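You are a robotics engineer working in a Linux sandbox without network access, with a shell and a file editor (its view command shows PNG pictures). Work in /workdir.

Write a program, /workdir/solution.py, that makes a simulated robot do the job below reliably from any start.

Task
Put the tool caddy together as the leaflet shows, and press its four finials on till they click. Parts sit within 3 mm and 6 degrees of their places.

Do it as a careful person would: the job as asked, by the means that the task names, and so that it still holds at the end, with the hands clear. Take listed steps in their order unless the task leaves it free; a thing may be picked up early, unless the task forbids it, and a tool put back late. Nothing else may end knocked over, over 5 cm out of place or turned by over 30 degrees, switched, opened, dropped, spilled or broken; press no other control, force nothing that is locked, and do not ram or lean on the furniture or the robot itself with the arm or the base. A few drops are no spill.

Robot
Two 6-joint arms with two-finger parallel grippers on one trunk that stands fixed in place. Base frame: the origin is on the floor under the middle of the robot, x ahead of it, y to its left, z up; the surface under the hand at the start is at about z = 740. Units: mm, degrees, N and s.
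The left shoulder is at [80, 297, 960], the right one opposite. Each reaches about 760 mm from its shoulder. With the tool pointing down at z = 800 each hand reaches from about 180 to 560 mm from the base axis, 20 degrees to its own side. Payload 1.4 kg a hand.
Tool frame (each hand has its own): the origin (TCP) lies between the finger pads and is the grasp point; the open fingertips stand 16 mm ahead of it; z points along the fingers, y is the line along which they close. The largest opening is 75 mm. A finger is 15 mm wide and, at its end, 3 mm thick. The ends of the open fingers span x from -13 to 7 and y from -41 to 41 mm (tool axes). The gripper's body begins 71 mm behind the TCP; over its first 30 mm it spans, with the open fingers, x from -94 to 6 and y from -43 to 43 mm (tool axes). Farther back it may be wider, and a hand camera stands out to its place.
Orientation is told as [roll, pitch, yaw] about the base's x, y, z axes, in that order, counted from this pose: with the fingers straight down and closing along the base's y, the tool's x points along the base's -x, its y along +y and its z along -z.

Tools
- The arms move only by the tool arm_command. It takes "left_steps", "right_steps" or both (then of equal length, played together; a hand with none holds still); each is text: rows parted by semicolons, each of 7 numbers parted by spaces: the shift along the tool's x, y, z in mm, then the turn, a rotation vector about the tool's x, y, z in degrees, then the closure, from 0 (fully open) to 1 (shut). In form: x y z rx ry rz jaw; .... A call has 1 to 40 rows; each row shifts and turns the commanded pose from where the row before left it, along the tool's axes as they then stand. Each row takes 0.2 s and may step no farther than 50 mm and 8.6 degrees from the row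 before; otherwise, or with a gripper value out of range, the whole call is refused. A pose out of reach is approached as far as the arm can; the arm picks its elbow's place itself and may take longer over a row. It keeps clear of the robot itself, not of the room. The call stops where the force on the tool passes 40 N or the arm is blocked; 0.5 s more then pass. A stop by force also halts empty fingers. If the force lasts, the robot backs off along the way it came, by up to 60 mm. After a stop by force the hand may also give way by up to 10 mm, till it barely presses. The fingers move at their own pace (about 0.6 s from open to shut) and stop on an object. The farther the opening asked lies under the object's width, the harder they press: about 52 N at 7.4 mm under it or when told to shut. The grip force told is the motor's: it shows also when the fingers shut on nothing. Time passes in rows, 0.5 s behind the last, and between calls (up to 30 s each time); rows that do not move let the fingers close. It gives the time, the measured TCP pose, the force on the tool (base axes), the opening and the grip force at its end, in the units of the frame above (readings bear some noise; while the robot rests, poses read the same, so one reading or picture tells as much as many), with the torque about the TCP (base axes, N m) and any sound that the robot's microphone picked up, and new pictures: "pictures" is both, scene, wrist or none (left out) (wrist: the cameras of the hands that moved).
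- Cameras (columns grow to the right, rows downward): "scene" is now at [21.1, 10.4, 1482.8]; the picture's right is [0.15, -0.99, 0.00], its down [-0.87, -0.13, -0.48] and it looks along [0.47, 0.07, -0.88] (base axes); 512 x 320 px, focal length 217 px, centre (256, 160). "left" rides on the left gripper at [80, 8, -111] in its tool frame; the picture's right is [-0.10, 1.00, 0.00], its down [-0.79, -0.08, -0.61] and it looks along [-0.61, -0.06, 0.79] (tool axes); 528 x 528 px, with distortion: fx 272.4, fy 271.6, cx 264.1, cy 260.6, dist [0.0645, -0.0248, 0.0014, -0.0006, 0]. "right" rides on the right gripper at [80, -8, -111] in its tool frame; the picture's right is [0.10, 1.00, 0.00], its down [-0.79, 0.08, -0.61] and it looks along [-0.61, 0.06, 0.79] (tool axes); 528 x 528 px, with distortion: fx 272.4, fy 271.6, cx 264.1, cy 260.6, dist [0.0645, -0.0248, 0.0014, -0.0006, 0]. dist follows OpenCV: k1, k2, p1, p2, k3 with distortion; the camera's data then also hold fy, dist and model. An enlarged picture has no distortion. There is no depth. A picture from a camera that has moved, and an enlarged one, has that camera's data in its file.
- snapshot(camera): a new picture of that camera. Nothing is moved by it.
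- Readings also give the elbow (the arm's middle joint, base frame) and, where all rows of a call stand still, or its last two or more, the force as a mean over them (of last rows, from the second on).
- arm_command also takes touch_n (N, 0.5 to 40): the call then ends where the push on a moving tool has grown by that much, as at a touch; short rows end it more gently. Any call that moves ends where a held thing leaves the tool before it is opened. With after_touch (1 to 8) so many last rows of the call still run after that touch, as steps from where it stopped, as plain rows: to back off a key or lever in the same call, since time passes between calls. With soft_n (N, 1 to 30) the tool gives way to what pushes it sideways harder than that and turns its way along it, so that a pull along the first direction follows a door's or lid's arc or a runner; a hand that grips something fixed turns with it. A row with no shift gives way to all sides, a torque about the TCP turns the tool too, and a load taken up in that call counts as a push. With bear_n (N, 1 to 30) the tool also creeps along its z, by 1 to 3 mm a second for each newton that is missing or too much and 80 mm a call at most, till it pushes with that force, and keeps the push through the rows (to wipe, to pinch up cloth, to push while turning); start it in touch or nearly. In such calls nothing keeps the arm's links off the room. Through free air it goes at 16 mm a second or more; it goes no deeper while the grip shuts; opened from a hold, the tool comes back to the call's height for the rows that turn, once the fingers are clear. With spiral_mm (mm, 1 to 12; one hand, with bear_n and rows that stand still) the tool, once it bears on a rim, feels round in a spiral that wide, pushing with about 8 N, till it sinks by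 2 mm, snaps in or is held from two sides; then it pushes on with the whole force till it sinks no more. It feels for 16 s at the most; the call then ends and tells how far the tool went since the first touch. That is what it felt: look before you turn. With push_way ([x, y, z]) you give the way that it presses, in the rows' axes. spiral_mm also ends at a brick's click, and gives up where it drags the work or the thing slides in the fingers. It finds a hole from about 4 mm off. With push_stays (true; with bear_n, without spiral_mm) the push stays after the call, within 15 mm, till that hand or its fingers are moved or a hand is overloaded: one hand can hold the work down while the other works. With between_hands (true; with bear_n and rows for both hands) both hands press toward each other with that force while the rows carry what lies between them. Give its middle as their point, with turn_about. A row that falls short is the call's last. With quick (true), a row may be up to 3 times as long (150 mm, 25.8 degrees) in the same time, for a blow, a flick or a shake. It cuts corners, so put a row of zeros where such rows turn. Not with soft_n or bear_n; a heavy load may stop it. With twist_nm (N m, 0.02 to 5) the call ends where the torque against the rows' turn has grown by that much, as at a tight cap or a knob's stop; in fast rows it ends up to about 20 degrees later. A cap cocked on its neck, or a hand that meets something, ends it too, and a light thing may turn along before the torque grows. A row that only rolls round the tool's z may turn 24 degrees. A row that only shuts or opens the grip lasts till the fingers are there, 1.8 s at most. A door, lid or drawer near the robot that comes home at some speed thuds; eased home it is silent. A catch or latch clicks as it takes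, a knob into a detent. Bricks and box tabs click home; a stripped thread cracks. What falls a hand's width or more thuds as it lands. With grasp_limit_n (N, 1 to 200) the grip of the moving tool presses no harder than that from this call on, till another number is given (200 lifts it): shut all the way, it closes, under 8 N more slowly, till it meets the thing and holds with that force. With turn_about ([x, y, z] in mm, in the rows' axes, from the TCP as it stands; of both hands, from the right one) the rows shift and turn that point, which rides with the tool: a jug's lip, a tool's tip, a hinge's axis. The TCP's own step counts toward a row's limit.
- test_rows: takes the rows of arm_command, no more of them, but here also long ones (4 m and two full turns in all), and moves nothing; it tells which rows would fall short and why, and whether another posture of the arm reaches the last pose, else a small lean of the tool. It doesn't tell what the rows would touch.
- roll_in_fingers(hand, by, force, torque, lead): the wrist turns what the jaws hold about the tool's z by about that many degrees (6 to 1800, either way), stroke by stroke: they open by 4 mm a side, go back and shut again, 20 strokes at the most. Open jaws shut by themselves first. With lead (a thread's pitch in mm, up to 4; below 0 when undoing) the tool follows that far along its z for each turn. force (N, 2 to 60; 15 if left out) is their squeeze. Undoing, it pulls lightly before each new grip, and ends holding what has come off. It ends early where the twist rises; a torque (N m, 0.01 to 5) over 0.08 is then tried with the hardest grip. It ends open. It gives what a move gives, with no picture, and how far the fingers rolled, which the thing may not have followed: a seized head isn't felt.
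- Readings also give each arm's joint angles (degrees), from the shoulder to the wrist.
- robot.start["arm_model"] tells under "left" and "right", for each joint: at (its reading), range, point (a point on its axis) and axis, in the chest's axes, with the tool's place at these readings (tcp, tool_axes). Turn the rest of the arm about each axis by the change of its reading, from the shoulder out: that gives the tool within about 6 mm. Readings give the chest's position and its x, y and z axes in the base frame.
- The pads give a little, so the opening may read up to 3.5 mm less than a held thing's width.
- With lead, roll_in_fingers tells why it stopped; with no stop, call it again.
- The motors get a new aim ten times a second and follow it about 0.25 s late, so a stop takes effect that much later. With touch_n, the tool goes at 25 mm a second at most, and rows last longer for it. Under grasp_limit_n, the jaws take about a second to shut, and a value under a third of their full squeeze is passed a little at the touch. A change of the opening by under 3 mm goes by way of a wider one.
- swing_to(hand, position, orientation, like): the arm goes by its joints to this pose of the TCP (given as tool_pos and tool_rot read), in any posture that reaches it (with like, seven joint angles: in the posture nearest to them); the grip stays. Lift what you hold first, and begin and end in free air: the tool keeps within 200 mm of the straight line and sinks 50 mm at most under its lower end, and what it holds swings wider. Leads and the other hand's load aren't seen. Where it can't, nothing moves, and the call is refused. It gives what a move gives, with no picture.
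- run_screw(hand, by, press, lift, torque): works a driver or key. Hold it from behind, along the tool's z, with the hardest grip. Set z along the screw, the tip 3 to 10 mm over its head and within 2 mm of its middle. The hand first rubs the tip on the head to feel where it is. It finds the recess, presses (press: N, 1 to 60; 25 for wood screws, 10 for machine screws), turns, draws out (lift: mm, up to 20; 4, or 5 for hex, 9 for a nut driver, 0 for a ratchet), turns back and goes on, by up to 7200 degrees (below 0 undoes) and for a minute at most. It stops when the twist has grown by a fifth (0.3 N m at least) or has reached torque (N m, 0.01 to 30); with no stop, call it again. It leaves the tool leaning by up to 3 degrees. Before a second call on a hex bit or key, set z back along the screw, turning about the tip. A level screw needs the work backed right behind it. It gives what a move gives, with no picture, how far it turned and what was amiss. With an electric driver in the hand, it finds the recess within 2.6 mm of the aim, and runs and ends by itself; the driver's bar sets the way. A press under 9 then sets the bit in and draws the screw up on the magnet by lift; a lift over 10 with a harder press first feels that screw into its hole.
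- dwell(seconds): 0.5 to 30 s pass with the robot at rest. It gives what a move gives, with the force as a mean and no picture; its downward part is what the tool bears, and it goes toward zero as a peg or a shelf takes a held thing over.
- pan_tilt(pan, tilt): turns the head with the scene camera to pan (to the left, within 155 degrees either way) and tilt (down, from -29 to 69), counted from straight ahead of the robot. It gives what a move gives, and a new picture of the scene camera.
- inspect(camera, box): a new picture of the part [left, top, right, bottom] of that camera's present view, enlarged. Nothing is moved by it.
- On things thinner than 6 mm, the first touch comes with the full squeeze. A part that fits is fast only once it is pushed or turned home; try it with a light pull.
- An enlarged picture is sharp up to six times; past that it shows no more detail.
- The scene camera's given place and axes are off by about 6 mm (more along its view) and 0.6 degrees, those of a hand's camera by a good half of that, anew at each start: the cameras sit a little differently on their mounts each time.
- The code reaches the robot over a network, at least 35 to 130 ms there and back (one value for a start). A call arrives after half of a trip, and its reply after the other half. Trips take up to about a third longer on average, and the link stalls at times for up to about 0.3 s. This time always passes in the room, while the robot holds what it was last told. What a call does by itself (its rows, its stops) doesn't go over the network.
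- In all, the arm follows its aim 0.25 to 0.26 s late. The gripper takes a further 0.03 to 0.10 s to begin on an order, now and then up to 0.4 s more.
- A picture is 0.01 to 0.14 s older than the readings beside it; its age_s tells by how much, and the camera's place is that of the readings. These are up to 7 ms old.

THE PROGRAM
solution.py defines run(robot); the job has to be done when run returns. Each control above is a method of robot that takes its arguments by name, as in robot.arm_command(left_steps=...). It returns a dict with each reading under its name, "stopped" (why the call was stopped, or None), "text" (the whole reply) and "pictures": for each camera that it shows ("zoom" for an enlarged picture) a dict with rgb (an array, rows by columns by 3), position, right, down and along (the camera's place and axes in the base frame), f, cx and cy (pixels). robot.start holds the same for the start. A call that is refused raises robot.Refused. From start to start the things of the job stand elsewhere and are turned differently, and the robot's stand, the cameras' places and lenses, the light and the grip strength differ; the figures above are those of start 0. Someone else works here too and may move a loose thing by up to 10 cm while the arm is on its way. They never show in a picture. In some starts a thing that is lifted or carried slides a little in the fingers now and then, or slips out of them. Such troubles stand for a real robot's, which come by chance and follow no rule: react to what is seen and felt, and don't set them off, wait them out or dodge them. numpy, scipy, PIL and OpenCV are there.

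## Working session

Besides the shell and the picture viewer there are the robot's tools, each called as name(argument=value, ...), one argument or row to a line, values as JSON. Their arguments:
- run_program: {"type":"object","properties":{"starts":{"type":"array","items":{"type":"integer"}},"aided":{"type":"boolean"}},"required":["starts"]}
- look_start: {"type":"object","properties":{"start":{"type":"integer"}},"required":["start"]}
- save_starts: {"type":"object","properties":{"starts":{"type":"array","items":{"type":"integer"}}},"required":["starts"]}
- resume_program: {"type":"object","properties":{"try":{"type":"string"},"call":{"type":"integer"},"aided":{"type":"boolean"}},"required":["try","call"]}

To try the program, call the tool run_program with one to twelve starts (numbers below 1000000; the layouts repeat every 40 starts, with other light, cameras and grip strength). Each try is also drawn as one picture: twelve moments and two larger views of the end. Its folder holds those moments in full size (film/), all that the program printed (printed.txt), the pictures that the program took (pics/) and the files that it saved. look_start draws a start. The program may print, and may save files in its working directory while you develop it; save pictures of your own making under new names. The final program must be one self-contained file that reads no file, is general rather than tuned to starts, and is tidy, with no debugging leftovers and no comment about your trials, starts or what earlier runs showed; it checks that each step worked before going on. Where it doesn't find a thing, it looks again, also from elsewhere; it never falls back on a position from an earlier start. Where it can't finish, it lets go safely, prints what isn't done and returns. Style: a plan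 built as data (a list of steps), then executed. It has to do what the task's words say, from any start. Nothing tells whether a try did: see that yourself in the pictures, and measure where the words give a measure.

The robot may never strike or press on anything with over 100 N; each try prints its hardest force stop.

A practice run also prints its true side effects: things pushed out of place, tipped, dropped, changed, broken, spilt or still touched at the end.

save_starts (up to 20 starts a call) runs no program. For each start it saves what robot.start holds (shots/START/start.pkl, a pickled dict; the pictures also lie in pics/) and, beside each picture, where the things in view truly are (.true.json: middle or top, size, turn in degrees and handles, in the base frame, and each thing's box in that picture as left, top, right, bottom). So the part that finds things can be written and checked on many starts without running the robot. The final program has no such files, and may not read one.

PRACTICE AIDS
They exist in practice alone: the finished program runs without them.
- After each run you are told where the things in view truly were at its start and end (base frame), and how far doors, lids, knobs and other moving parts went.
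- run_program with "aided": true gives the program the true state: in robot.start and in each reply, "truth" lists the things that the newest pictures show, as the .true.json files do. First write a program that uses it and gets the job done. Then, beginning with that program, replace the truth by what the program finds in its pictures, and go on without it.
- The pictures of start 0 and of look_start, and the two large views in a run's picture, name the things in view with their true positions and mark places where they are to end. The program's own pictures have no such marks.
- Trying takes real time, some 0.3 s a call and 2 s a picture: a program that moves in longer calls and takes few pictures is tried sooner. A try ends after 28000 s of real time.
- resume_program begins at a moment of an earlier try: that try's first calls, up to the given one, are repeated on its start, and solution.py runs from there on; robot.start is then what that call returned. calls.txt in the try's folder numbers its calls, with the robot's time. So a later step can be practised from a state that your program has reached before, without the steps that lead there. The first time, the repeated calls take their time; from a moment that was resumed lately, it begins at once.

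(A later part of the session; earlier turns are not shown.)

```bash
cd /workdir && cat src/f_ground.py src/g_kinds.py src/h_bench.py
```

```text
# ----------------------------------------------------------------------------
# Finding things roughly, by colour, on a map of the table
# ----------------------------------------------------------------------------

CELL = 2.5
MAP_LOW, MAP_HIGH = np.array([100.0, -650.0]), np.array([900.0, 650.0])


def disc(mm):
    return cv2.getStructuringElement(cv2.MORPH_ELLIPSE, (2 * round(mm / CELL / 2) + 1,) * 2)


def blobs(mask):
    """The connected pieces of a mask as arrays of cells, the largest first."""
    count, labels, stats, _ = cv2.connectedComponentsWithStats(mask.astype(np.uint8))
    return [np.argwhere(labels == k) for k in (1 + np.argsort(-stats[1:, cv2.CC_STAT_AREA]))[:12]]


def filled(size, cells):
    mask = np.zeros(size, np.uint8)
    cv2.fillConvexPoly(mask, cv2.convexHull(np.round(cells[:, ::-1]).astype(np.int32)), 1)
    return mask > 0


class Ground:
    """Pictures from one place, laid onto the plane of the table as hues against the table's own."""

    def __init__(self, views):
        self.eye = views[0].frame[:3, 3]
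        self.size = tuple(((MAP_HIGH - MAP_LOW) / CELL).astype(int))
        self.everywhere = points = np.dstack([*self.places(np.indices(self.size).T).T, np.full(self.size, TABLE_Z)])
        hue, self.seen = np.zeros(self.size + (2,), np.float32), np.zeros(self.size, bool)
        for view in views:
            pixels = view.pixels(points).astype(np.float32)
            inside = view.inside(pixels, -0.5) & ((points - self.eye) @ view.frame[:3, 2] > 50)
            colour = np.log(cv2.remap(cv2.GaussianBlur(view.rgb, (0, 0), 1.0), pixels, None, cv2.INTER_LINEAR,
                                      borderMode=cv2.BORDER_REPLICATE) + 4)
            hue[inside] = (colour[..., [0, 2]] - colour[..., [1]])[inside]
            self.seen |= inside
        own = np.percentile(hue[self.seen], 25, axis=0)
        for _ in range(5):
            own = np.median(hue[self.seen & (norm(hue - own, axis=2) < 0.08)], axis=0)
        self.warmth = (hue - own)[..., 0]
        self.bare = self.seen & (self.warmth < 0.11) & ((hue - own).sum(2) < 0.095)

    @staticmethod
    def places(cells):
        return MAP_LOW + CELL * np.asarray(cells)

    def cells(self, points):
        """Where points show on the map."""
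        rays = points - self.eye
        return ((self.eye + rays * (TABLE_Z - self.eye[2]) / np.minimum(rays[:, 2:], -1))[:, :2] - MAP_LOW) / CELL

    def cover(self, solids, grow=0.0):
        mask = np.zeros(self.size, np.uint8)
        for shape, frame in solids:
            for block in shape.blocks:
                cells = np.clip(np.round(self.cells(carry(frame, block))[:, ::-1]), -5000, 5000)
                cv2.fillConvexPoly(mask, cv2.convexHull(cells.astype(np.int32)), 1)
        return cv2.dilate(mask, disc(grow)) > 0

    def wide(self, mask):
        """The cells of the large pieces of a mask."""
        pieces = blobs(cv2.morphologyEx(mask.astype(np.uint8), cv2.MORPH_OPEN, disc(30)))
        return [cells for cells in pieces if len(cells) * CELL ** 2 > 6000]

    def match(self, solids, near, yaws, unknown):
        """The best (score, pose) for each yaw of a group of solids, drawn as it would look at the place `near`."""
        picture = np.where(self.seen & ~unknown, 1.0 - 2.0 * self.bare, 0.0).astype(np.float32)
        found = []
        for yaw in yaws:
            inside = self.cover([(shape, flat(*near, 0, yaw) @ frame) for shape, frame in solids])
            ring = (cv2.distanceTransform((~inside).astype(np.uint8), cv2.DIST_L2, 3) < 18 / CELL) & ~inside
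            centre = np.round((np.asarray(near) - MAP_LOW) / CELL).astype(int)
            span = np.vstack([np.argwhere(ring), centre])
            low, high = span.min(0), span.max(0) + 1
            pattern = (inside / inside.sum() - ring / ring.sum())[low[0]:high[0], low[1]:high[1]] / 2
            scores = cv2.filter2D(picture, -1, pattern.astype(np.float32), anchor=(centre - low)[::-1].tolist(),
                                  borderType=cv2.BORDER_CONSTANT)
            best = np.unravel_index(scores.argmax(), self.size)
            found.append((scores[best], flat(*self.places(best), 0, yaw)))
        return sorted(found, key=lambda pair: -pair[0])

    def find(self, solids, unknown):
        """The likeliest (score, pose) of a group of solids, first one way round and then the other."""
        guesses = [self.match(solids, (450, y), range(0, 360, 20), unknown)[0] for y in (-280, 0, 280)]
        best = max(guesses, key=lambda pair: pair[0])[1]
        return [self.match(solids, np.clip(best[:2, 3], MAP_LOW + 1, MAP_HIGH - 3),
                           yaw_of(best) + flip + np.arange(-12, 13, 4), unknown)[0] for flip in (0, 180)]

    def finials(self, unknown):
        """The places of the red things of a finial's size."""
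        red = cv2.morphologyEx(((self.warmth > 0.75) & ~unknown).astype(np.uint8), cv2.MORPH_OPEN, disc(6))
        shrink = 1 - 12 / (self.eye[2] - TABLE_Z)
        return [self.eye[:2] + shrink * (self.places(cells.mean(0)) - self.eye[:2])
                for cells in blobs(red) if 110 < len(cells) * (CELL * shrink) ** 2 < 1500]
# ----------------------------------------------------------------------------
# The kit: how each kind of part is gripped, and where the leaflet puts it
# ----------------------------------------------------------------------------

BASE_TOP, RACK_TOP, RACK_PITCH = TABLE_Z + 16, TABLE_Z + 20, 42.0


@dataclasses.dataclass(eq=False)
class Grip:
    """Ways to take hold of something: (tool pose in its frame, cost) pairs, each at any of the turns."""
    ways: list
    turns: tuple
    width: float
    gap: float

    def __post_init__(self):
        self.costs = np.array([cost for _, cost in self.ways])

    def tools(self, frames):
        """The tool poses, by frame, by way and by turn."""
        return frames[..., None, None, :, :] @ np.array([[spin(z=a) @ way for a in self.turns] for way, _ in self.ways])


@dataclasses.dataclass(eq=False)
class Kind:
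    """Seats are frames on the base. Heights are over a seat: `entry` is where the part begins to go in."""
    name: str
    shape: Shape
    grip: Grip
    seats: list
    entry: float
    lift: float
    feet: list
    guide: str = ""


def leaning(x, z, lean):
    """A tool pose with the fingers closing along y, and pointing away from the hand's camera by `lean`."""
    return tool_pose((x, 0, z), (0, -lean, 0))


def by_tips(z, lean):
    """The same, with the lowest corner of the fingertips at height z."""
    return leaning(4 * np.sin(np.radians(lean)), z + 6 * abs(np.sin(np.radians(lean))), lean) @ shift(z=-16)


def board_grip(spots):
    leans = {12: 0.0, 0: 0.5, 24: 1.0, -12: 3.0}
    return Grip([(leaning(x, z, lean), cost + more) for (x, z), cost in spots.items() for lean, more in leans.items()],
                (0, 180), 6, 17)


def rib_grip(pitch, depth):
    """The fingertips reach into two neighbouring slots and pinch the wood between them."""
    return Grip([(by_tips(-depth, lean), cost) for lean, cost in ((0, 0), (12, 0.5), (24, 3), (-12, 2))],
                (0, 180), pitch - 7.5, pitch - 3.4)


def ends(half):
    return [(-half, 0, 0), (half, 0, 0)]


CORNERS = [flat(POST_X * x, POST_Y * y, 0, yaw) for x, y, yaw in ((-1, -1, 0), (1, -1, 90), (1, 1, 180), (-1, 1, 270))]
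POST = Kind("post", make_post(),
            Grip([(spin(z=yaw) @ leaning(-1, 60, lean), cost) for yaw in (0, 90, 180, 270)
                  for lean, cost in ((15, 0), (0, 0.5), (30, 1.5), (42, 5.5), (-15, 3))], (0,), 22, 44),
            CORNERS, entry=14, lift=45, feet=[(0, 0, -14)])
DIVIDER = Kind("divider", make_divider(), board_grip({(14, 44): 0}),
               [flat(x, 0, -7, 90) for x in (-SLOT_X, SLOT_X)], entry=7, lift=60, feet=ends(49))
LONG_PANEL = Kind("long panel", make_panel(77.4), board_grip({(-10, 52): 0, (-10, 64): 1.5, (0, 52): 0.5, (0, 64): 2}),
                  [shift(y=y) for y in (-POST_Y, POST_Y)], entry=81, lift=85, feet=ends(77), guide="post")
SHORT_PANEL = Kind("short panel", make_panel(47.4), board_grip({(0, 52): 0, (-10, 52): 0.5, (0, 62): 1.5}),
                   [flat(x, 0, 0, 90) for x in (-POST_X, POST_X)], entry=81, lift=85, feet=ends(47), guide="post")
HANDLE = Kind("handle board", make_handle(), board_grip({(-8, 70): 0, (0, 116): 2}),
              [shift()], entry=70, lift=40, feet=ends(79), guide="divider")
FINIAL = Kind("finial", make_finial(),
              Grip([(by_tips(2, lean), cost) for lean, cost in ((10, 0), (0, 0.3), (20, 0.7), (30, 2), (40, 5), (-15, 3), (-30, 9), (-45, 11))],
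                   tuple(range(0, 360, 15)), 26, 46),
              [corner @ shift(z=70) for corner in CORNERS], entry=11, lift=35, feet=[(0, 0, 0)], guide="post")

IN_POST_RACK = [(POST, flat(58 * k - 87, 0, 0, yaw)) for k, yaw in enumerate((0, -90, 90, 0))]
IN_PANEL_RACK = [(kind, shift(0, RACK_PITCH * (k - 3), -14))
                 for k, kind in enumerate([DIVIDER] * 2 + [SHORT_PANEL] * 2 + [LONG_PANEL] * 2 + [HANDLE])]

BASE_RIB, RACK_RIB = rib_grip(2 * SLOT_X, 6.5), rib_grip(RACK_PITCH, 9)
ACROSS_RACK = Grip([(by_tips(-14, lean), cost) for lean, cost in ((0, 0), (15, 0), (30, 2), (-15, 2))], (0, 180), 52, 70)
KINDS = [POST, DIVIDER, LONG_PANEL, SHORT_PANEL, HANDLE, FINIAL]
# ----------------------------------------------------------------------------
# The bench: where everything is, and looking at it
# ----------------------------------------------------------------------------

TRUNK = (Shape([box(-100, 165, -470, 470, 798, 862)]), np.eye(4))
HANDS_UP = np.array([0.0, -20.0, 90.0, 60.0, 90.0, 0.0])


class Bench:
    def __init__(self, robot):
        self.robot, self.belief = robot, Belief()
        self.arms = [Arm(robot, self.belief, name) for name in SIDE]
        self.head = Body(self.belief, "head")
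        self.base = Body(self.belief, "base", make_base())
        self.panel_rack = Body(self.belief, "panel rack", make_rack(40, 145, RACK_PITCH * np.arange(-3, 4)))
        self.post_rack = Body(self.belief, "post rack", make_rack(110, 26))
        self.stands = {self.base: BASE_TOP, self.panel_rack: RACK_TOP, self.post_rack: RACK_TOP}
        self.parts, self.table, self.walls, self.homes, self.troubled = [], None, [], {}, False
        for rack, contents, doubt in ((self.post_rack, IN_POST_RACK, (0.3, 0.3, 0.05, 0.2, 0.2, 1.0)),
                                      (self.panel_rack, IN_PANEL_RACK, (1.0, 0.3, 0.05, 0.4, 0.1, 0.3))):
            for kind, seat in contents:
                self.add(kind).put(rack, seat, doubt)
        for arm in self.arms:
            fingers = Body(self.belief, "fingers", make_open_fingers())
            fingers.put(arm, np.eye(4), [0.05] * 6)
            observe({arm.camera: [View(robot.start["pictures"][arm.name])]}, fingers, [], least=0.4)

    def add(self, kind):
        self.parts.append(Body(self.belief, kind.name, kind.shape, kind))
        return self.parts[-1]

    def lose(self, part):
        part.holder = part.seat = None
        if part.kind is FINIAL:
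            self.parts.remove(part)

    def on(self, holder):
        return [part for part in self.parts if part.holder is holder]

    def held(self):
        return [part for part in self.parts if part.holder in self.arms]

    def loose(self):
        return [part for part in self.on(None) if self.known(part)]

    def bodies(self, *but):
        return [body for body in (*self.stands, *self.parts) if body not in but and self.known(body)]

    def known(self, body):
        return body.seat is not None and (body.holder not in self.stands or body.holder.seat is not None)

    def solids(self, *but):
        return self.walls + [body.solid() for body in self.bodies(*but)]

    def free_seats(self, kind):
        taken = [part.seat[:3, 3] for part in self.parts if part.kind is kind and part.fitted]
        return [seat for seat in kind.seats if all(norm(seat[:3, 3] - place) > 5 for place in taken)]

    def waiting(self, kind):
        return [part for part in self.parts if part.kind is kind and not part.fitted and self.known(part)]

    def guides(self, kind, seat):
        """The fitted parts into which, or onto which, a part goes."""
        return [part for part in self.parts if part.fitted and part.name == kind.guide
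                and kind.shape.distance(carry(inv(seat) @ part.seat, [(0, 0, 65)]))[0] < 12]

    def target(self, kind, seat):
        """Where a part has to go, with its guides standing as they do."""
        guides = self.guides(kind, seat)
        if guides:
            meant = np.array([carry(inv(seat) @ guide.seat, (0, 0, 70)) for guide in guides])
            off = np.array([carry(inv(seat) @ guide.local(), (0, 0, 70)) for guide in guides]) - meant
            yaw = np.degrees((off[:, 1] * meant[:, 0]).sum() / ((meant[:, 0] ** 2).sum() + 1))
            seat = seat @ flat(*off.mean(0)[:2], 0, yaw)
        return self.base.frame() @ seat

    def on_top(self, points):
        """How far points lie inside the edge of the table."""
        return -(points[..., :2] @ self.table[:, :2].T + self.table[:, 2]).max(-1)

    # The head's camera

    def head_picture(self, overview, points):
        """An enlarged picture of the head's camera that shows these points."""
        overview.frame = self.head.frame()
        pixels = np.clip(overview.pixels(points), 0, overview.size)
        area = np.clip(np.r_[pixels.min(0) - 8, pixels.max(0) + 8], 0, np.tile(overview.size, 2))
        view = View(self.robot.inspect(camera="scene", box=area.astype(int).tolist())["pictures"]["zoom"])
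        view.frame = self.head.frame()
        return view

    def survey(self):
        """With the arms parked: finds the table, the leaflet, the base, the racks and the loose finials."""
        if self.head.seat is None:
            self.overview = View(self.robot.pan_tilt(pan=0, tilt=62)["pictures"]["scene"])
            self.head.put(None, self.overview.frame, (6, 6, 8, 0.6, 0.6, 0.6))
        ground = Ground([self.head_picture(self.overview, np.array(box(*xs, *ys, TABLE_Z, TABLE_Z)))
                         for xs in ((470, 880), (180, 470)) for ys in ((-600, 0), (0, 600))])
        unknown = ground.cover([TRUNK] + [body.solid() for arm in self.arms for body in (arm, *self.on(arm))], 16)
        top = np.concatenate(ground.wide(ground.bare & ~unknown))
        self.table = ConvexHull(ground.places(top)).equations
        for arm in self.arms:
            arm.sides = np.percentile(ground.places(top)[:, 1], (0.2, 99.8)) + (-15, 15)
        unknown |= ~cv2.dilate(filled(ground.size, top).astype(np.uint8), disc(8)).astype(bool)
        for stand in self.stands:
            self.find_stand(ground, stand, unknown)
            if stand.seat is None:
                raise Trouble(f"the {stand.name} is not to be seen")
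            unknown |= ground.cover([body.solid() for body in (stand, *self.on(stand))], 8)
        self.walls = []
        for cells in ground.wide(~ground.bare & ~unknown):
            outline = ground.places(cells[ConvexHull(cells).vertices])
            self.walls.append((Shape([[(x, y, z) for x, y in outline for z in (TABLE_Z, TABLE_Z + 280)]]), np.eye(4)))
            unknown |= filled(ground.size, cells)
        self.note_finials(ground, unknown)

    def find_stand(self, ground, stand, unknown):
        height, along = self.stands[stand], self.on(stand)
        solids = [(stand.shape, shift(z=height))] + [(part.shape, shift(z=height) @ part.local()) for part in along]
        guesses = [shift(z=height) @ frame for score, frame in ground.find(solids, unknown) if score > 0.55]
        old, saved = stand.seat, self.belief.save() if stand.seat is not None else None
        if old is not None:
            guesses = [frame for frame in guesses if abs(wrap(yaw_of(frame) - yaw_of(stand.frame()))) < 90]
        if not guesses:
            return
        view = self.head_picture(self.overview, np.concatenate([carry(guesses[0] @ shift(z=-height) @ frame, shape.corners)
                                                                for shape, frame in solids]))
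        tried = []
        for frame in guesses:
            stand.put(None, frame, on_table(6, 3))
            saved_now = self.belief.save()
            score = observe({self.head: [view]}, stand, self.bodies(stand, *along), along, least=0.3)
            tried.append((score, frame, self.belief.save()))
            self.belief.restore(saved_now)
        score, stand.seat, learnt = max(tried, key=lambda entry: entry[0])
        if score < 0.3 and old is not None:
            stand.seat, learnt = old, saved
        self.belief.restore(learnt)

    def note_finials(self, ground, unknown):
        """Takes the red things for the loose finials; one that would be hidden stays where it was last seen."""
        places, loose = ground.finials(unknown), [part for part in self.on(None) if part.kind is FINIAL]
        for finial in loose:
            cell = np.clip(ground.cells(carry(finial.frame(), [(0, 0, 15)]))[0], 0, np.subtract(ground.size, 1))
            apart = [norm(place - finial.frame()[:2, 3]) for place in places]
            if min(apart, default=99) < 20:
                places.pop(int(np.argmin(apart)))
                finial.loosen(on_table(5, 0))
            elif ground.bare[tuple(cell.astype(int))]:
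                self.parts.remove(finial)
        for place in places[:len(FINIAL.seats) - sum(part.kind is FINIAL for part in self.parts)]:
            self.add(FINIAL).put(None, shift(*place, TABLE_Z), on_table(9, 0))

    # The hands' cameras

    def find_finials(self, arm):
        """Notes the loose finials that a hand's camera shows."""
        view = arm.picture()
        view.frame = arm.camera.frame()
        ground = Ground([view])
        solids = [TRUNK, arm.solid()] + self.solids(*self.loose())
        self.note_finials(ground, ground.cover(solids, 6) | (self.on_top(ground.everywhere) < -120))

    def watch(self, arm, point, wide):
        """The views of the idle hand, for a second angle on the work at a point; none unless it makes out the base."""
        watcher = next(other for other in self.arms if other is not arm)

        def made_out(view):
            return self.see({watcher.camera: [view]}, self.base, [None], 0.45, 0.4, self.on(self.base))

        if wide and not made_out(watcher.picture()):
            return {}
        view = watcher.close_up(point, 140)
        return {watcher.camera: [view]} if made_out(view) else {}

    def see(self, looks, body, doubts, good, least, along=(), seats=(np.eye(4),)):
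        """Fits a body, allowing it more and more doubt, and other seats, till the fit is good; tells if it was found."""
        saved, seat, tried = self.belief.save(), body.seat, []
        for change, doubt in itertools.product(seats, doubts):
            self.belief.restore(saved)
            body.seat = seat @ change
            score = observe(looks, body, self.arms + self.bodies(body, *along), along, least, doubt)
            tried.append((score - 0.04 * bool(tried), score, body.seat, self.belief.save()))
            if score >= good:
                break
        _, score, body.seat, learnt = max(tried, key=lambda entry: entry[0])
        if score < least:
            body.seat = seat
        self.belief.restore(learnt)
        return score >= least

    def see_stand(self, looks, stand, least=0.44):
        """Finds a stand with its parts, or else by itself, as they may lean; tells if it was found."""
        doubts = [on_table(0.5, 0.3), on_table(6, 3)]
        return any(self.see(looks, stand, doubts, 0.52, least, parts) for parts in dict.fromkeys([tuple(self.on(stand)), ()]))

    def see_base(self, arm, views, point, wide):
        """Finds the base in a hand's views and in the idle hand's; gives the views of both."""
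        found = self.see_stand({arm.camera: views}, self.base, 0.44 if wide else 0.36)
        watched = self.watch(arm, point, wide)
        if not found and (wide or not watched):
            raise Trouble("the base is not where it was")
        return {arm.camera: views} | watched

    def see_part(self, looks, part):
        """Finds a part that stands in a rack, in the base or on the table."""
        if part.holder is None:
            found = self.see(looks, part, [on_table(0.5, 0), on_table(10, 0)], 0.65, 0.4)
        elif part.holder is self.post_rack:
            quarters = [spin(z=yaw) for yaw in (0, 90, 180, 270)]
            found = self.see(looks, part, [(0.2, 0.2, 0, 0.1, 0.1, 1), (1, 1, 0.5, 2, 2, 3)], 0.66, 0.4, seats=quarters)
        else:
            found = self.see(looks, part, [(0.3, 0.2, 0.05, 0.2, 0.1, 0.2), (2, 1.5, 3, 3, 3, 2)], 0.55, 0.35)
        if not found:
            raise Trouble(f"the {part.name} is not where it was")

    def see_held(self, looks, part):
        """Finds a part in the fingers, where it may have slid or swung."""
        slight, wide = self.in_fingers(part, 0.2, 0.05), self.in_fingers(part, 7, 0.3)
        swung = [inv(part.seat) @ spin(y=angle) @ part.seat for angle in (0, 12, -12, 24, -24, 36, -36)]
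        if not (self.see(looks, part, [slight, wide], 0.85, 0.45) or self.see(looks, part, [wide], 0.6, 0.3, seats=swung)):
            raise Trouble(f"the {part.name} is not seen in the fingers")

    @staticmethod
    def in_fingers(part, along, across):
        """The doubt about a held part, which can shift and turn along the pads far more than across them."""
        axes, roll = part.seat[:3, :3].T ** 2, across if part.kind is FINIAL else min(1.5 * along, 5)
        return np.sqrt(np.r_[axes @ np.square([along, across, along]), axes @ np.square([across, roll, across])])
```

```bash
cd /workdir && cat src/i_choice.py src/j_room.py
```

```text
# ----------------------------------------------------------------------------
# Choosing arms, grips and ways
# ----------------------------------------------------------------------------

AMPLE, EASY, SCANT, NEVER = 12.0, 10.0, 1.0, -40.0


@dataclasses.dataclass
class Hold:
    """An arm grips a body in one of the ways of a grip, turned about the upright of a frame on that body."""
    score: float
    arm: Arm
    body: Body
    grip: Grip
    way: int
    frame: np.ndarray

    def tool(self):
        return self.body.frame() @ self.frame @ self.grip.ways[self.way][0]

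    def above(self, height):
        """The tool drawn off: along the fingers from a finial, straight up from anything else."""
        tool = self.tool()
        return tool @ shift(z=height / tool[2, 2]) if self.body.kind is FINIAL else shift(z=height) @ tool


def rate_ways(arm, grip, frames, motions, solids=None):
    """For each way of gripping at the frames, and moving so from there: its rating at its best turn, and that turn."""
    tools = grip.tools(frames)
    rooms = np.min([arm.room(motion @ tools) for motion in motions], axis=0)
    rates = np.minimum(rooms, AMPLE) + 0.02 * rooms - 0.004 * np.abs(inverse(arm.name, tools)[..., 5])
    if solids is not None:
        hand = make_hand(round(grip.gap), True)
        for way_tools, way_rates in zip(tools, rates):
            best = 0.0
            for k in np.argsort(-way_rates):
                if way_rates[k] > best:
                    clear = np.interp(clearance([(hand, way_tools[k])], solids, 9), (-9, -5, 0, 9), (-5, SCANT, 4, AMPLE))
                    way_rates[k] = min(way_rates[k], clear + 0.05 * way_rates[k])
                    best = max(best, way_rates[k])
    return np.maximum(rates.max(-1), NEVER), np.take(grip.turns, rates.argmax(-1))


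def rate_taking(bench, arm, part, frames, solids=None):
    """The ratings for taking a part; while one of its kind is held, that one keeps its arm and its way."""
    rates, turns = rate_ways(arm, part.kind.grip, frames, (np.eye(4), shift(z=part.kind.lift)), solids)
    if part.holder in bench.arms:
        rates = np.where((part.holder is arm) & (np.arange(rates.shape[-1]) == part.way), AMPLE, NEVER) + 0 * rates
    return rates, turns


def rate_setting(arm, kind, frames, solids=None):
    return rate_ways(arm, kind.grip, frames, (np.eye(4), shift(z=kind.entry + 16)), solids)


def join_rates(grip, taking, setting):
    """From ratings by (arm, part, way) and by (arm, seat, way): the scores by (arm, part, seat, way)."""
    a, b = taking[..., :, None, :], setting[..., None, :, :]
    low = np.minimum(a, b)
    return np.where(low < SCANT, low - 10, low + 0.1 * (np.maximum(a, b) - AMPLE) - grip.costs)


def pairings(scores):
    """All orders of seats for the parts, and how easy the hardest job of each order is."""
    parts, seats = scores.shape[-3:-1]
    orders = np.array(list(itertools.permutations(range(seats), parts)))
    jobs = scores.max((-4, -1))[..., np.arange(parts), orders]
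    return orders, 0.85 * jobs.min(-1) + 0.15 * jobs.mean(-1)


def choose_job(bench, kind):
    """The hold and the seat of the first job in the best pairing of the waiting parts with the free seats."""
    parts, seats, arms = bench.waiting(kind), bench.free_seats(kind), bench.arms
    taking = np.array([[rate_taking(bench, arm, part, part.frame(), bench.solids(part, part.holder)) for part in parts]
                       for arm in arms])
    setting = np.array([[rate_setting(arm, kind, bench.base.frame() @ seat, bench.solids(
        bench.base, *bench.held(), *(bench.guides(kind, seat) if kind is FINIAL else ()))) for seat in seats] for arm in arms])
    scores = join_rates(kind.grip, taking[:, :, 0], setting[:, :, 0])
    orders, eases = pairings(scores)
    i, j = max(enumerate(orders[eases.argmax()]), key=lambda ij: (parts[ij[0]].holder in arms, scores[:, ij[0], ij[1]].max()))
    a, way = np.unravel_index(scores[:, i, j].argmax(), scores[:, i, j].shape)
    hold = Hold(scores[a, i, j, way], arms[a], parts[i], kind.grip, way, spin(z=taking[a, i, 1, way]))
    return hold, seats[j] @ spin(z=setting[a, j, 1, way])


def choose_hold(bench, grips, motions, solids_for):
    """The best hold of a free hand among some grips, each a (body, frame on it, grip, cost)."""
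    holds = []
    for (body, frame, grip, cost), arm in itertools.product(grips, bench.arms):
        if not bench.on(arm):
            rates, turns = rate_ways(arm, grip, body.frame() @ frame, motions, solids_for(body))
            scores = np.where(rates < SCANT, NEVER, rates - grip.costs - cost)
            way = scores.argmax()
            holds.append(Hold(scores[way], arm, body, grip, way, frame @ spin(z=turns[way])))
    return max((hold for hold in holds if hold.score > NEVER), key=lambda hold: hold.score, default=None)


def choose_route(bench, arm, goal, gap):
    """Joint angles, row by row, of the lowest route to a posture that keeps the hand and its load clear."""
    held = bench.on(arm)
    mine = [(make_hand(round(max(gap, arm.opening)), True), np.eye(4))] + [(part.shape, part.local()) for part in held]
    solids = bench.solids(*held) + [other.solid() for other in bench.arms if other is not arm]

    def clear(tool):
        placed = [(shape, tool @ frame) for shape, frame in mine]
        points = np.concatenate([carry(frame, shape.corners) for shape, frame in placed])
        return min(clearance(placed, solids), arm.space(*carry(tool, HAND_CORNERS).T).min() + 10, points[:, 2].min() - TABLE_Z)

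    ends_at = arm.frame(), arm.frame(goal)
    ends_clear = [clear(tool) for tool in ends_at]
    best = (-np.inf, None)
    for height, inward in itertools.product((0, 880, 920, 955, 990, 1025), (0, 60)):
        stops = []
        for tool in ends_at:
            way_in = np.array([60, 300 * SIDE[arm.name]]) - tool[:2, 3]
            if height > tool[2, 3] + 10 or inward:
                stops.append(arm.near(shift(*inward * way_in / norm(way_in), max(height - tool[2, 3], 0)) @ tool))
        route, margin = arm.route(*stops, goal), np.inf
        for q in route[1:-1]:
            tool = arm.frame(q)
            needed = min(25, *(at_end + 0.15 * norm(tool[:3, 3] - end[:3, 3]) for end, at_end in zip(ends_at, ends_clear)))
            margin = min(margin, clear(tool) - needed)
            if margin <= best[0]:
                break
        if margin > best[0]:
            best = (margin, route)
        if margin > -3:
            break
    return best[1]
# ----------------------------------------------------------------------------
# Choosing where to slide the base and the racks, so that the hands reach
# ----------------------------------------------------------------------------

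def slides(bench, stand):
    """The motions on offer for a stand, and what each costs; the first is to stay."""
    if stand is bench.base:
        steps = itertools.product(range(-240, 91, 30), range(-150, 151, 30), (0, -30, 30, -60, 60))
    elif stand is bench.panel_rack:
        steps = [(*stand.frame()[:2, :2] @ (aside, along), yaw)
                 for aside, along, yaw in itertools.product((0, -20, 20), range(-270, 271, 15), (0, -10, 10, -20, 20))]
    else:
        steps = itertools.product(range(-120, 121, 30), range(-120, 121, 30), (0,))
    steps = np.array(sorted(steps, key=norm))
    middle = shift(*stand.frame()[:3, 3])
    motions = np.array([middle @ flat(x, y, 0, yaw) @ inv(middle) for x, y, yaw in steps])
    corners = carry(stand.frame(), stand.shape.corners) if stand is bench.base else stand.frame()[None, :3, 3]
    inside = bench.on_top(corners @ motions[:, :3, :3].transpose(0, 2, 1) + motions[:, None, :3, 3]).min(1)
    keep = inside >= min(8 if stand is bench.base else 70, inside[0])
    return motions[keep], (norm(steps[:, :2], axis=1) / 150 + np.abs(steps[:, 2]) / 60)[keep]


def ease_after(bench, kind, stand, motions):
    """How easy the hardest job of a kind would be after each motion; a rack is taken to follow the base's needs."""
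    def taking(arm, part):
        if part.holder is stand:
            return rate_taking(bench, arm, part, motions @ part.frame())[0]
        rates = rate_taking(bench, arm, part, part.frame()[None])[0]
        if part.holder in bench.stands:
            at_best = rate_taking(bench, arm, part, slides(bench, part.holder)[0] @ part.frame())[0].max(0)
            rates = np.maximum(rates, at_best - (7 if kind is POST else 1))
        return rates

    base = (motions if stand is bench.base else np.eye(4)[None]) @ bench.base.frame()
    taking = np.moveaxis(np.array([[taking(arm, part) for part in bench.waiting(kind)] for arm in bench.arms]), 2, 0)
    setting = np.array([rate_setting(arm, kind, base[:, None] @ np.array(bench.free_seats(kind)))[0] for arm in bench.arms])
    return np.minimum(pairings(join_rates(kind.grip, taking, np.moveaxis(setting, 1, 0)))[1].max(-1), EASY)


def grips_on(bench, stand):
    """Where a stand can be taken hold of: (body, frame on it, grip, cost)."""
    parts = bench.on(stand)
    if stand is bench.base:
        own = [(spin(z=90), BASE_RIB)] * all(part.kind is POST for part in parts)
    elif stand is bench.panel_rack:
        own = [(shift(y=y), RACK_RIB) for y in RACK_PITCH * np.arange(-2.5, 3)
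               if all(abs(part.seat[1, 3] - y) > RACK_PITCH for part in parts)]
    else:
        own = [(shift(x=x), ACROSS_RACK) for x in (0, -58, 58) if not parts]
    return ([(stand, frame, grip, norm(frame[:3, 3]) / 100) for frame, grip in own]
            + [(part, np.eye(4), part.kind.grip, 4 + norm(part.seat[:2, 3]) / 100) for part in parts if part.kind is not FINIAL])


def slid(stand, motion, share):
    """A stand's motion part of the way."""
    return blend(stand.frame(), motion @ stand.frame(), share) @ inv(stand.frame())


def swept(bench, stand, motion):
    """The solids of a stand and its parts at steps along a motion."""
    count = int(norm((motion @ stand.frame() - stand.frame())[:3, 3]) / 40 + abs(yaw_of(motion)) / 20) + 1
    return [(body.shape, slid(stand, motion, k / count) @ body.frame())
            for k in range(count, 0, -1) for body in (stand, *bench.on(stand))]


def stays_in_slot(board, motion):
    """A board drags its rack along only across the slot."""
    way = inv(board.frame()) @ motion @ board.frame()
    along, across, _ = np.abs(turn((0, 0, -yaw_of(way) / 2)) @ way[:3, 3])
    return along < 4 + 0.2 * across


def hold_for(bench, stand, motion):
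    """A hold by which to slide a stand, if only loose finials are in its way."""
    mine = [stand, *bench.on(stand)]
    fixed = bench.solids(*mine, *bench.loose(), *bench.held())
    now, on_the_way = [body.solid() for body in mine], swept(bench, stand, motion)
    for obstacles, wanted in ((bench.walls, 8), ([TRUNK], 8), (fixed[len(bench.walls):], 18)):
        needed = clearance(now, obstacles, wanted)
        if clearance(on_the_way, obstacles, needed) < needed:
            return None
    motions = [shift(z=z) @ slid(stand, motion, share) for share, z in ((0, 0), (0, 35), (0.5, 0), (1, 0), (1, 35))]
    at_goal = [(shape, inv(motion) @ frame) for shape, frame in fixed]
    grips = [grip for grip in grips_on(bench, stand) if grip[0].holder is not bench.panel_rack or stays_in_slot(grip[0], motion)]
    return choose_hold(bench, grips, motions, lambda body: bench.solids(body, stand) + at_goal)


def in_the_way(bench, solids):
    return [part for part in bench.loose() if clearance([part.solid()], solids) < 20]


def choose_slide(bench, stand, kind):
    """The motion of a stand that makes the jobs of a kind, and those to come, markedly easier; or None."""
    kinds = [later for later in KINDS[KINDS.index(kind):-1]
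             if any(stand in (bench.base, part.holder) for part in bench.waiting(later))]
    urgent = kinds if stand is bench.base else [kind]
    if min((ease_after(bench, other, stand, np.eye(4)[None])[0] for other in urgent), default=EASY) > EASY - 3:
        return None
    motions, costs = slides(bench, stand)
    eases = np.array([ease_after(bench, other, stand, motions) for other in kinds])
    values = eases[0] + 0.6 * eases.min(0) + 0.2 * eases.mean(0) - costs
    best = (values[0] + 2, None)
    for k in np.argsort(-values)[:150]:
        if values[k] <= best[0]:
            break
        hold = hold_for(bench, stand, motions[k])
        if hold:
            value = values[k] - len(in_the_way(bench, swept(bench, stand, motions[k]))) - max(6 - hold.score, 0) / 3
            best = max(best, (value, motions[k]), key=lambda entry: entry[0])
    say('slide?', stand.name, 'now', eases[:, 0], 'best', eases[:, values.argmax()], values[0], best[0])
    return best[1]


def choose_spot(bench, arm, part, keep_off):
    """A free place on the table, within easy reach, where a held part can be set down."""
    kind, spots = part.kind, np.array(list(itertools.product(range(230, 520, 25), range(-450, 451, 25), [TABLE_Z + 10])), float)
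    solids = bench.solids(part) + keep_off
    free = np.min([shape.distance(carry(inv(frame), spots)) for shape, frame in solids] + [bench.on_top(spots) + 20], axis=0)
    frames = np.array([shift(x, y, TABLE_Z - kind.feet[0][2]) for x, y, _ in spots])
    rates = {each: rate_setting(each, kind, frames)[0] for each in bench.arms}
    values = np.minimum(rates[arm][:, part.way], EASY) + np.max([rate.min(1) for rate in rates.values()], axis=0) / 4
    values += np.minimum(free - kind.feet[-1][0], 65) / 6 - np.abs(spots[:, 1]) / 150
    for k in np.argsort(-np.where(free - kind.feet[-1][0] > 35, values, -np.inf))[:30]:
        rate, turn_there = rate_setting(arm, kind, frames[k], bench.solids(part))
        if rate[part.way] > 4:
            return frames[k] @ spin(z=turn_there[part.way])
    raise Trouble(f"there is no free place for the {part.name}")
```

```bash
cd /workdir && cat src/k_hands.py src/z_run.py; cat dev/spy.py; cat /tmp/ed.py; cat build.sh; ls dev runs | head -150
```

```text
# ----------------------------------------------------------------------------
# Taking, carrying and fitting
# ----------------------------------------------------------------------------

HOVER = 7.0
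PECKS = [(0, 0), (0, 0), (0, 0), (1, 0), (-1, 0), (0, 1), (0, -1), (0, 0)]
SEATING_N, SNAPPING_N = (10,), (14, 22, 28, 33, 37)
LOOKOUTS = [(275, 120, -90), (275, 290, 90), (430, 150, 0), (430, 400, 0)]


def go(bench, arm, posture, gap=None):
    gap = arm.gap if gap is None else gap
    arm.follow(choose_route(bench, arm, posture, gap), gap, rest=2)


def watching(bench, arm, work):
    """A posture out at the side, clear of the other hand's work, from which a hand's camera overlooks the base."""
    side, point = SIDE[arm.name], carry(bench.base.frame(), (0, 0, 55))
    options = np.array(list(itertools.product((160, 200, 240, 280), (480, 440, 400, 360), (1030, 1080, 1130), (40, 60, 80))))
    tools = np.array([arm.aimed(np.array([x, side * y, z]), -side * yaw, point) for x, y, z, yaw in options])
    rooms = np.minimum(arm.room(tools), (norm(tools[:, :2, 3] - work[:2], axis=1) - 170) / 4)
    best = np.argmax(np.minimum(rooms, 6) + options @ (0, 0.015, -0.015, -0.005))
    return arm.near(tools[best]) if rooms[best] > 0 and not bench.on(arm) else HANDS_UP


def park(bench, arm, posture):
    if np.abs(posture - arm.q).max() > 9:
        go(bench, arm, posture, None if bench.on(arm) else WIDEST)


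def travel(bench, arm, tool, gap=None):
    """Takes a hand to or near a pose; the other one is parked first."""
    for other in bench.arms:
        if other is not arm:
            park(bench, other, watching(bench, other, tool[:3, 3]))
    go(bench, arm, arm.near(tool), gap)


def look_at(bench, arm, body):
    """Finds a stand, a part with its stand, or a loose part with the hand's camera."""
    looks, stand = {arm.camera: [arm.picture()]}, body.holder or body
    if body.holder is bench.base:
        looks = bench.see_base(arm, looks[arm.camera], carry(body.frame(), body.shape.middle), wide=False)
    elif stand in bench.stands and not bench.see_stand(looks, stand):
        raise Trouble(f"the {stand.name} is not where it was")
    if body not in bench.stands:
        bench.see_part(looks, body)


def above(body, tool):
    """How far a tool has to rise for its fingertips to be level with a body's top."""
    return carry(body.frame(), body.shape.corners)[:, 2].max() - carry(tool, (0, 0, 16))[2]


def take_hold(bench, hold):
    """Brings the fingers round a thing and shuts them."""
    arm, body, grip = hold.arm, hold.body, hold.grip
    rise = above(body, hold.tool()) + 11
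    travel(bench, arm, hold.above(rise + 40), grip.gap)
    look_at(bench, arm, body)
    for _ in range(6):
        arm.settle(hold.above(rise))
        look_at(bench, arm, body)
        off = carry(inv(hold.above(rise)) @ arm.frame(), (0, 0, 16)) - (0, 0, 16)
        say('pre-grasp', off)
        if abs(off[1]) > 2.5 or norm(off) > 5:
            continue
        short = arm.sink_to(hold.tool())
        say('down', (inv(hold.tool()) @ arm.frame())[:3, 3], turn_of(inv(hold.tool()) @ arm.frame()))
        if short < 3:
            break
        arm.glide(hold.above(rise), 8)
    else:
        raise Trouble(f"the fingers did not get round the {body.name}")
    arm.ease()
    arm.grip(0)
    say('opening', arm.opening)
    if not -4.5 < arm.opening - grip.width < 2:
        raise Trouble(f"the fingers did not shut on the {body.name}")


def release(bench, arm, body, grip):
    """Opens the fingers and draws them off upward."""
    arm.ease()
    arm.grip(grip.gap)
    arm.rise(10, 5)
    arm.rise(above(body, arm.frame()) + 25)
    arm.take_aim()


def check_held(arm, part):
    if arm.opening < part.kind.grip.width - 4.5:
        raise Trouble(f"the {part.name} has slipped out")


def pick(bench, hold):
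    arm, part, kind = hold.arm, hold.body, hold.body.kind
    take_hold(bench, hold)
    off = inv(hold.tool()) @ arm.frame()
    tool = kind.grip.ways[hold.way][0] @ pose(off[:3, 3] * (1, 0, 1), turn(turn_of(off) * (0, 1, 0)))
    lift = max(kind.lift, kind.entry + 20) if part.holder is bench.base else kind.lift
    first = hold.above(20) @ inv(hold.tool()) @ arm.frame()
    part.put(arm, inv(tool), [0] * 6, tool[:3, 3])
    part.loosen(bench.in_fingers(part, 1.2, 0.35))
    part.way = hold.way
    arm.glide(first, 5)
    arm.rise(lift - 20)
    check_held(arm, part)


def insert(bench, arm, part, seat):
    """Lowers a held part into its seat; where it meets an edge, lifts it, looks and tries again."""
    kind = part.kind

    def tool(height, aside=(0, 0)):
        return bench.target(kind, seat) @ shift(*aside, height) @ inv(part.local())

    def feet():
        return carry(inv(bench.target(kind, seat)) @ part.frame(), kind.feet) - kind.feet

    def look(close):
        check_held(arm, part)
        points = carry(part.frame(), kind.feet)
        nearest = points[norm(points - arm.camera.frame()[:3, 3], axis=1).argmin()]
        views = [arm.picture()] + ([arm.close_up(nearest, 200)] if close else [])
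        looks = bench.see_base(arm, views, points.mean(0), wide=not close)
        bench.see_held(looks, part)
        for guide in bench.guides(kind, seat):
            bench.see(looks, guide, [(0.1, 0.1, 0, 0.05, 0.05, 0.3)], 0.5, 0.45)
        say('feet', len(looks), feet().ravel(), 'held', bench.belief[part])

    def lined_up(aside):
        return np.abs(feet()[:, :2] - aside).max() < 1.3 and feet()[:, 2].min() > kind.entry + HOVER - 4

    def line_up(aside):
        for _ in range(3):
            for _ in range(2):
                arm.settle(tool(kind.entry + HOVER, aside))
                say('settled', aside, feet().ravel())
                if lined_up(aside) or feet()[:, 2].mean() > kind.entry + HOVER + 5:
                    break
            look(close=True)
            if lined_up(aside):
                break

    def lower(aside):
        for step, height in enumerate((*np.arange(kind.entry - 10, 2, -12), -7)):
            arm.glide(tool(height, aside), 3.5 if step < 2 else 6)
            say('lower', float(height), feet().ravel(), arm.load())
            check_held(arm, part)
            if height > 15 and (step == 1 or arm.load() > TOUCH_N):
                look(close=True)
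            if feet()[:, 2].max() > height + 8:
                break
        return kind is FINIAL or feet()[:, 2].max() < min(kind.entry - 4, 45)

    def press():
        with contextlib.suppress(Trouble):
            for force in SNAPPING_N if kind is FINIAL else SEATING_N:
                if not arm.clicked and (force < 15 or feet()[:, 2].mean() < kind.entry):
                    arm.push(force, carry(part.frame(), np.mean(kind.feet, axis=0)))
                    say('pushed', feet().ravel(), arm.opening)
        arm.ease()
        say('eased', feet().ravel())
        return arm.clicked or feet()[:, 2].mean() < 3.5

    travel(bench, arm, tool(kind.entry + 45))
    look(close=False)
    arm.clicked = False
    for aside in PECKS:
        line_up(aside)
        if lower(aside) and press():
            return
        say('MISS', kind.name)
        arm.rise(kind.entry + HOVER + 5 - feet()[:, 2].min(), 6)
        look(close=True)
    raise Trouble(f"the {part.name} does not go in")


def let_go(bench, arm, part, seat):
    """Lets go of a part in its seat and, unless it has clicked, looks whether it sits there."""
    kind, seat = part.kind, inv(bench.base.frame()) @ bench.target(part.kind, seat)
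    part.put(bench.base, seat, (0.5, 0.5, 0.3, 0.6, 0.6, 0 if kind is FINIAL else 1.2))
    part.fitted = kind is FINIAL and arm.clicked
    release(bench, arm, part, kind.grip)
    if not part.fitted:
        look_at(bench, arm, part)
        say('slack', bench.belief[part])
        part.fitted = (carry(inv(seat) @ part.local(), kind.feet) - kind.feet)[:, 2].max() < 2.5


def set_down(bench, arm, part, keep_off=()):
    """Stands a held part on a free place of the table."""
    spot = choose_spot(bench, arm, part, list(keep_off))
    travel(bench, arm, shift(z=35) @ spot @ inv(part.local()))
    check_held(arm, part)
    bench.see_held({arm.camera: [arm.picture()]}, part)
    arm.settle(shift(z=10) @ spot @ inv(part.local()))
    arm.glide(shift(z=-6) @ spot @ inv(part.local()), 4)
    part.put(None, flat(*part.frame()[:2, 3], spot[2, 3], yaw_of(part.frame())), on_table(3, 0))
    release(bench, arm, part, part.kind.grip)
    look_at(bench, arm, part)


def search_finials(bench, wanted):
    """Looks with the hands' cameras into the places that are hidden from the head."""
    for (x, y, yaw), arm in itertools.product(LOOKOUTS, bench.arms):
        if len(bench.waiting(FINIAL)) < wanted:
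            travel(bench, arm, tool_pose((x, y * SIDE[arm.name], 960), (0, 0, yaw * SIDE[arm.name])))
            bench.find_finials(arm)


def move_finial(bench, finial, keep_off=()):
    hold = choose_hold(bench, [(finial, np.eye(4), FINIAL.grip, 0)], (np.eye(4), shift(z=FINIAL.lift)), bench.solids)
    if hold:
        pick(bench, hold)
        set_down(bench, hold.arm, finial, keep_off)
    return hold is not None


def slide(bench, stand, goal):
    """Slides a stand over the table, after moving the finials that are in its way."""
    motion = goal @ inv(stand.frame())
    for finial in in_the_way(bench, swept(bench, stand, motion)):
        move_finial(bench, finial, swept(bench, stand, motion))
    hold = hold_for(bench, stand, motion)
    if hold is None:
        raise Trouble(f"the {stand.name} cannot be slid")
    say('SLIDE', stand.name, stand.frame()[:2, 3], '->', goal[:2, 3], yaw_of(motion), hold.arm.name, hold.body.name, hold.score)
    arm = hold.arm
    take_hold(bench, hold)
    start, tool = stand.frame(), inv(stand.frame()) @ arm.frame()
    bench.homes.setdefault(stand, start)
    length = norm((goal - start)[:3, 3]) + 1.5 * abs(yaw_of(goal @ inv(start)))
    arm.haul(lambda share: blend(start, goal, share) @ tool, length)
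    now = arm.frame() @ inv(tool)
    stand.put(None, flat(*now[:2, 3], bench.stands[stand], yaw_of(now)), on_table(3, 2))
    release(bench, arm, hold.body, hold.grip)
    look_at(bench, arm, stand)
    say('slid', (inv(goal) @ stand.frame())[:3, 3], yaw_of(inv(goal) @ stand.frame()))
# ----------------------------------------------------------------------------
# The steps of the job
# ----------------------------------------------------------------------------

def clear_hands(bench, _=None):
    """Lifts the hands off whatever they are at, and holds them up out of the way."""
    for arm in bench.arms:
        for part in bench.on(arm):
            if arm.opening < part.kind.grip.width - 4.5:
                bench.lose(part)
        if bench.table is None:
            arm.follow(arm.route(HANDS_UP))
        elif arm.frame()[2, 3] < 940:
            arm.ease()
            if not bench.on(arm) and arm.gap == 0:
                arm.grip(arm.opening + 8)
            arm.glide(shift(x=max(215 - arm.frame()[0, 3], 0), z=20) @ arm.frame(), 5)
            arm.rise(925 - arm.frame()[2, 3])
            arm.take_aim()
    for arm in bench.arms:
        park(bench, arm, HANDS_UP)


def take_stock(bench, _=None):
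    """Finds everything anew."""
    clear_hands(bench)
    bench.survey()
    for body in bench.bodies(): body.holder is None and say(body.name, body.frame()[:3, 3], yaw_of(body.frame()))
    for part in bench.held():
        if part.kind is FINIAL:
            set_down(bench, part.holder, part)


def empty_hands(bench, _=None):
    for part in bench.held():
        set_down(bench, part.holder, part)


def gather_finials(bench, _):
    """Finds all finials, and brings those close under the robot into the open while nothing tall stands near."""
    search_finials(bench, len(FINIAL.seats))
    for finial in bench.waiting(FINIAL):
        if finial.frame()[0, 3] < 215:
            move_finial(bench, finial)


def fit_all(bench, kind):
    """Fits the parts of a kind one by one, first sliding the base or their rack where the hands would not reach."""
    while bench.free_seats(kind):
        if kind is FINIAL:
            search_finials(bench, 1)
        if not bench.waiting(kind):
            raise Trouble(f"a {kind.name} is not to be seen")
        for stand in dict.fromkeys([bench.base] + [part.holder for part in bench.waiting(kind)]):
            motion = choose_slide(bench, stand, kind) if stand in bench.stands else None
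            if motion is not None:
                slide(bench, stand, motion @ stand.frame())
        hold, seat = choose_job(bench, kind)
        if kind is FINIAL and hold.score < 4 and move_finial(bench, hold.body):
            hold, seat = choose_job(bench, kind)
        arm, part = hold.arm, hold.body
        say('JOB', kind.name, hold.score, arm.name, part.frame()[:3, 3], kind.grip.ways[hold.way][0][:3, 3], 'lean', np.degrees(np.arccos(-kind.grip.ways[hold.way][0][2, 2])), seat[:3, 3])
        if hold.score < -9:
            raise Trouble(f"a {kind.name} or its seat is out of reach")
        if part.holder is not arm:
            pick(bench, hold)
        insert(bench, arm, part, seat)
        let_go(bench, arm, part, seat)
        if not part.fitted:
            raise Trouble(f"the {kind.name} does not sit right")


def put_back(bench, _):
    """Slides the racks that were moved back to where they stood."""
    for rack, home in list(bench.homes.items()):
        def astray():
            return norm((rack.frame() - home)[:3, 3]) > 22 or abs(yaw_of(inv(home) @ rack.frame())) > 12

        if rack is not bench.base and astray():
            slide(bench, rack, home)
            if astray():
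                raise Trouble(f"the {rack.name} is not back in its place")


@dataclasses.dataclass
class Step:
    name: str
    action: object
    subject: object = None
    tries: int = 5
    vital: bool = True


PLAN = [Step("find the parts", take_stock),
        Step("gather the finials", gather_finials, tries=2, vital=False),
        Step("stand the four posts in the base", fit_all, POST),
        Step("set the two dividers into their slots", fit_all, DIVIDER),
        Step("slide the two long panels between the posts", fit_all, LONG_PANEL),
        Step("slide the two short panels between the posts", fit_all, SHORT_PANEL),
        Step("set the handle board into the dividers", fit_all, HANDLE),
        Step("press the four finials on", fit_all, FINIAL),
        Step("put the racks back", put_back),
        Step("take the hands away", clear_hands)]
GIVING_UP = [Step("set down what is held", empty_hands, tries=2), Step("put the racks back", put_back, tries=2),
             Step("take the hands away", clear_hands, tries=2)]


def carry_out(bench, step):
    """Does a step; after trouble it takes stock and tries again, till all its tries have fitted nothing."""
    troubles = []
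    while troubles.count(sum(part.fitted for part in bench.parts)) < step.tries:
        try:
            if bench.troubled and step.action is not take_stock:
                take_stock(bench)
            bench.troubled = False
            step.action(bench, step.subject)
            return True
        except (Trouble, bench.robot.Refused) as trouble:
            print(f"Trouble in the step '{step.name}': {trouble}.")
            say('TROUBLE', trouble)
            bench.troubled = True
            troubles.append(sum(part.fitted for part in bench.parts))
    return False


def run(robot):
    bench = Bench(robot)
    for k, step in enumerate(PLAN):
        if not carry_out(bench, step) and step.vital:
            print("Not done:", "; ".join(later.name for later in PLAN[k:]))
            for last in GIVING_UP:
                bench.troubled = False
                carry_out(bench, last)
            return
    print("The caddy is put together.")
# ---- development only ----
import pickle, time, traceback
np.set_printoptions(precision=2, suppress=True, linewidth=200)
LOG = {'calls': [], 'obs': [], 'lines': [], 'data': []}
def say(*a):
    t = LOG['calls'][-1][2].get('t') if LOG['calls'] else 0
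    LOG['lines'].append(f"[{len(LOG['calls'])}] " + ' '.join(str(np.round(x, 2)) if isinstance(x, (float, np.ndarray)) else str(x) for x in a))
class Spy:
    def __init__(s, robot): s._r = robot; s.start = robot.start; s.Refused = robot.Refused
    def __getattr__(s, name):
        f = getattr(s._r, name)
        def call(**k):
            r = f(**k)
            LOG['calls'].append((name, k, {a: b for a, b in r.items() if a not in ('pictures',)}))
            for c, p in (r.get('pictures') or {}).items(): p['id'] = LOG['pics'] = LOG.get('pics', -1) + 1
            if r.get('stopped'): say('STOPPED', r['stopped'])
            return r
        return call
_View_init = View.__init__
def _init(self, picture):
    _View_init(self, picture); self.id = picture.get('id')
View.__init__ = _init
_observe = observe
def observe(looks, body, others, along=(), *a, **k):
    camera = list(looks)[0]; before = body.frame(); eyes0 = [c.frame() for c in looks for v in looks[c]]; t0 = time.process_time()
    score = _observe(looks, body, others, along, *a, **k)
    rel = inv(inv(eyes0[0]) @ before) @ inv(camera.frame()) @ body.frame()
    LOG['obs'].append(dict(n=len(LOG['calls']), ids=[v.id for c in looks for v in looks[c]], cam=camera.name, eyes0=eyes0, eyes=[c.frame() for c in looks for v in looks[c]], before=before, score=score,
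        things=[(b.name, b.frame()) for b in (body, *along)], others=[(b.name, b.frame(), getattr(b, 'opening', None)) for b in others]))
    say(f"obs{len(LOG['obs'])-1}", '+'.join(c.name[0] for c in looks), body.name, f"s={score:.2f}", rel[:3, 3].round(1), turn_of(rel).round(1), f"{time.process_time()-t0:.1f}s")
    return score
class Enough(BaseException): pass
_take_stock = take_stock
def take_stock(bench, _=None):
    LOG['stocks'] = LOG.get('stocks', 0) + 1
    if LOG['stocks'] > globals().get('MOST_STOCKS', 4): raise Enough()
    _take_stock(bench)
_run = run
def run(robot):
    t0 = time.time()
    try: _run(Spy(robot))
    except Enough: print('ENOUGH')
    except Exception: say(traceback.format_exc()); print(traceback.format_exc()[-900:])
    finally:
        pickle.dump(LOG, open('log.pkl', 'wb')); open('log.txt', 'w').write('\n'.join(LOG['lines']) + '\n')
        print('real %.0f s, calls %d' % (time.time() - t0, len(LOG['calls'])))
def sub(f,a,b):
    f='/workdir/src/'+f
    s=open(f).read(); assert s.count(a)==1,(f,a,s.count(a)); open(f,'w').write(s.replace(a,b))
def between(f,a,b,new):
    f='/workdir/src/'+f
    s=open(f).read(); i=s.index(a); j=s.index(b,i) if b else len(s); open(f,'w').write(s[:i]+new+s[j:])
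#!/bin/bash
# build.sh final | dev | <experiment file>
cd /workdir
join() { for f in "$@"; do cat $f; echo; echo; done; }
case $1 in
 final) join src/[a-z]_*.py | grep -v -E '(^ *| and |: )say\(' | sed -e :a -e '/^\n*$/{$d;N;ba' -e '}' > solution.py;;
 dev) join src/[a-z]_*.py dev/spy.py > solution.py;;
 *) join src/[a-z]_*.py $1 dev/spy.py > solution.py;;
esac
python -m py_compile solution.py && wc -l solution.py
dev:
armerr.pkl
cal.py
cal2.py
cal3.py
cal4.py
cr.py
e1.py
e10.py
e11.py
e12.py
e2.py
e3.py
e4.py
e5.py
e6.py
e7.py
e8.py
e9.py
e_arm_shiver.py.txt
ext.py
fake.py
js.py
kin_probe.py
lib.py
mont.py
mount.pkl
ov.py
parts.pkl
replay.py
spy.py
t.py
t10.py
t11.py
t12.py
t13.py
t14.py
t15.py
t16.py
t17.py
t18.py
t19.py
t2.py
t20.py
t3.py
t4.py
t5.py
t6.py
t7.py
t8.py
t9.py
xlib.py

runs:
002_start1
003_start5
004_start5
005_start0
005_start18
005_start7
005_start9
006_start5
007_start0
007_start5
008_start0
008_start5
009_start0
010_start0
011_start19
011_start7
012_start19
012_start7
013_start18
013_start19
013_start7
014_start3
015_start0
015_start1
015_start2
015_start3
015_start4
015_start5
015_start6
015_start7
015_start8
015_start9
016_start0
016_start18
017_start18
018_start0
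018_start3
019_start0
019_start18
019_start19
019_start3
020_start0
020_start15
020_start18
020_start19
020_start2
020_start3
020_start6
020_start8
021_start17
022_start4
023_start4
024_start41
024_start42
024_start43
024_start44
024_start45
024_start47
024_start48
024_start49
024_start50
024_start51
024_start58
024_start59
```

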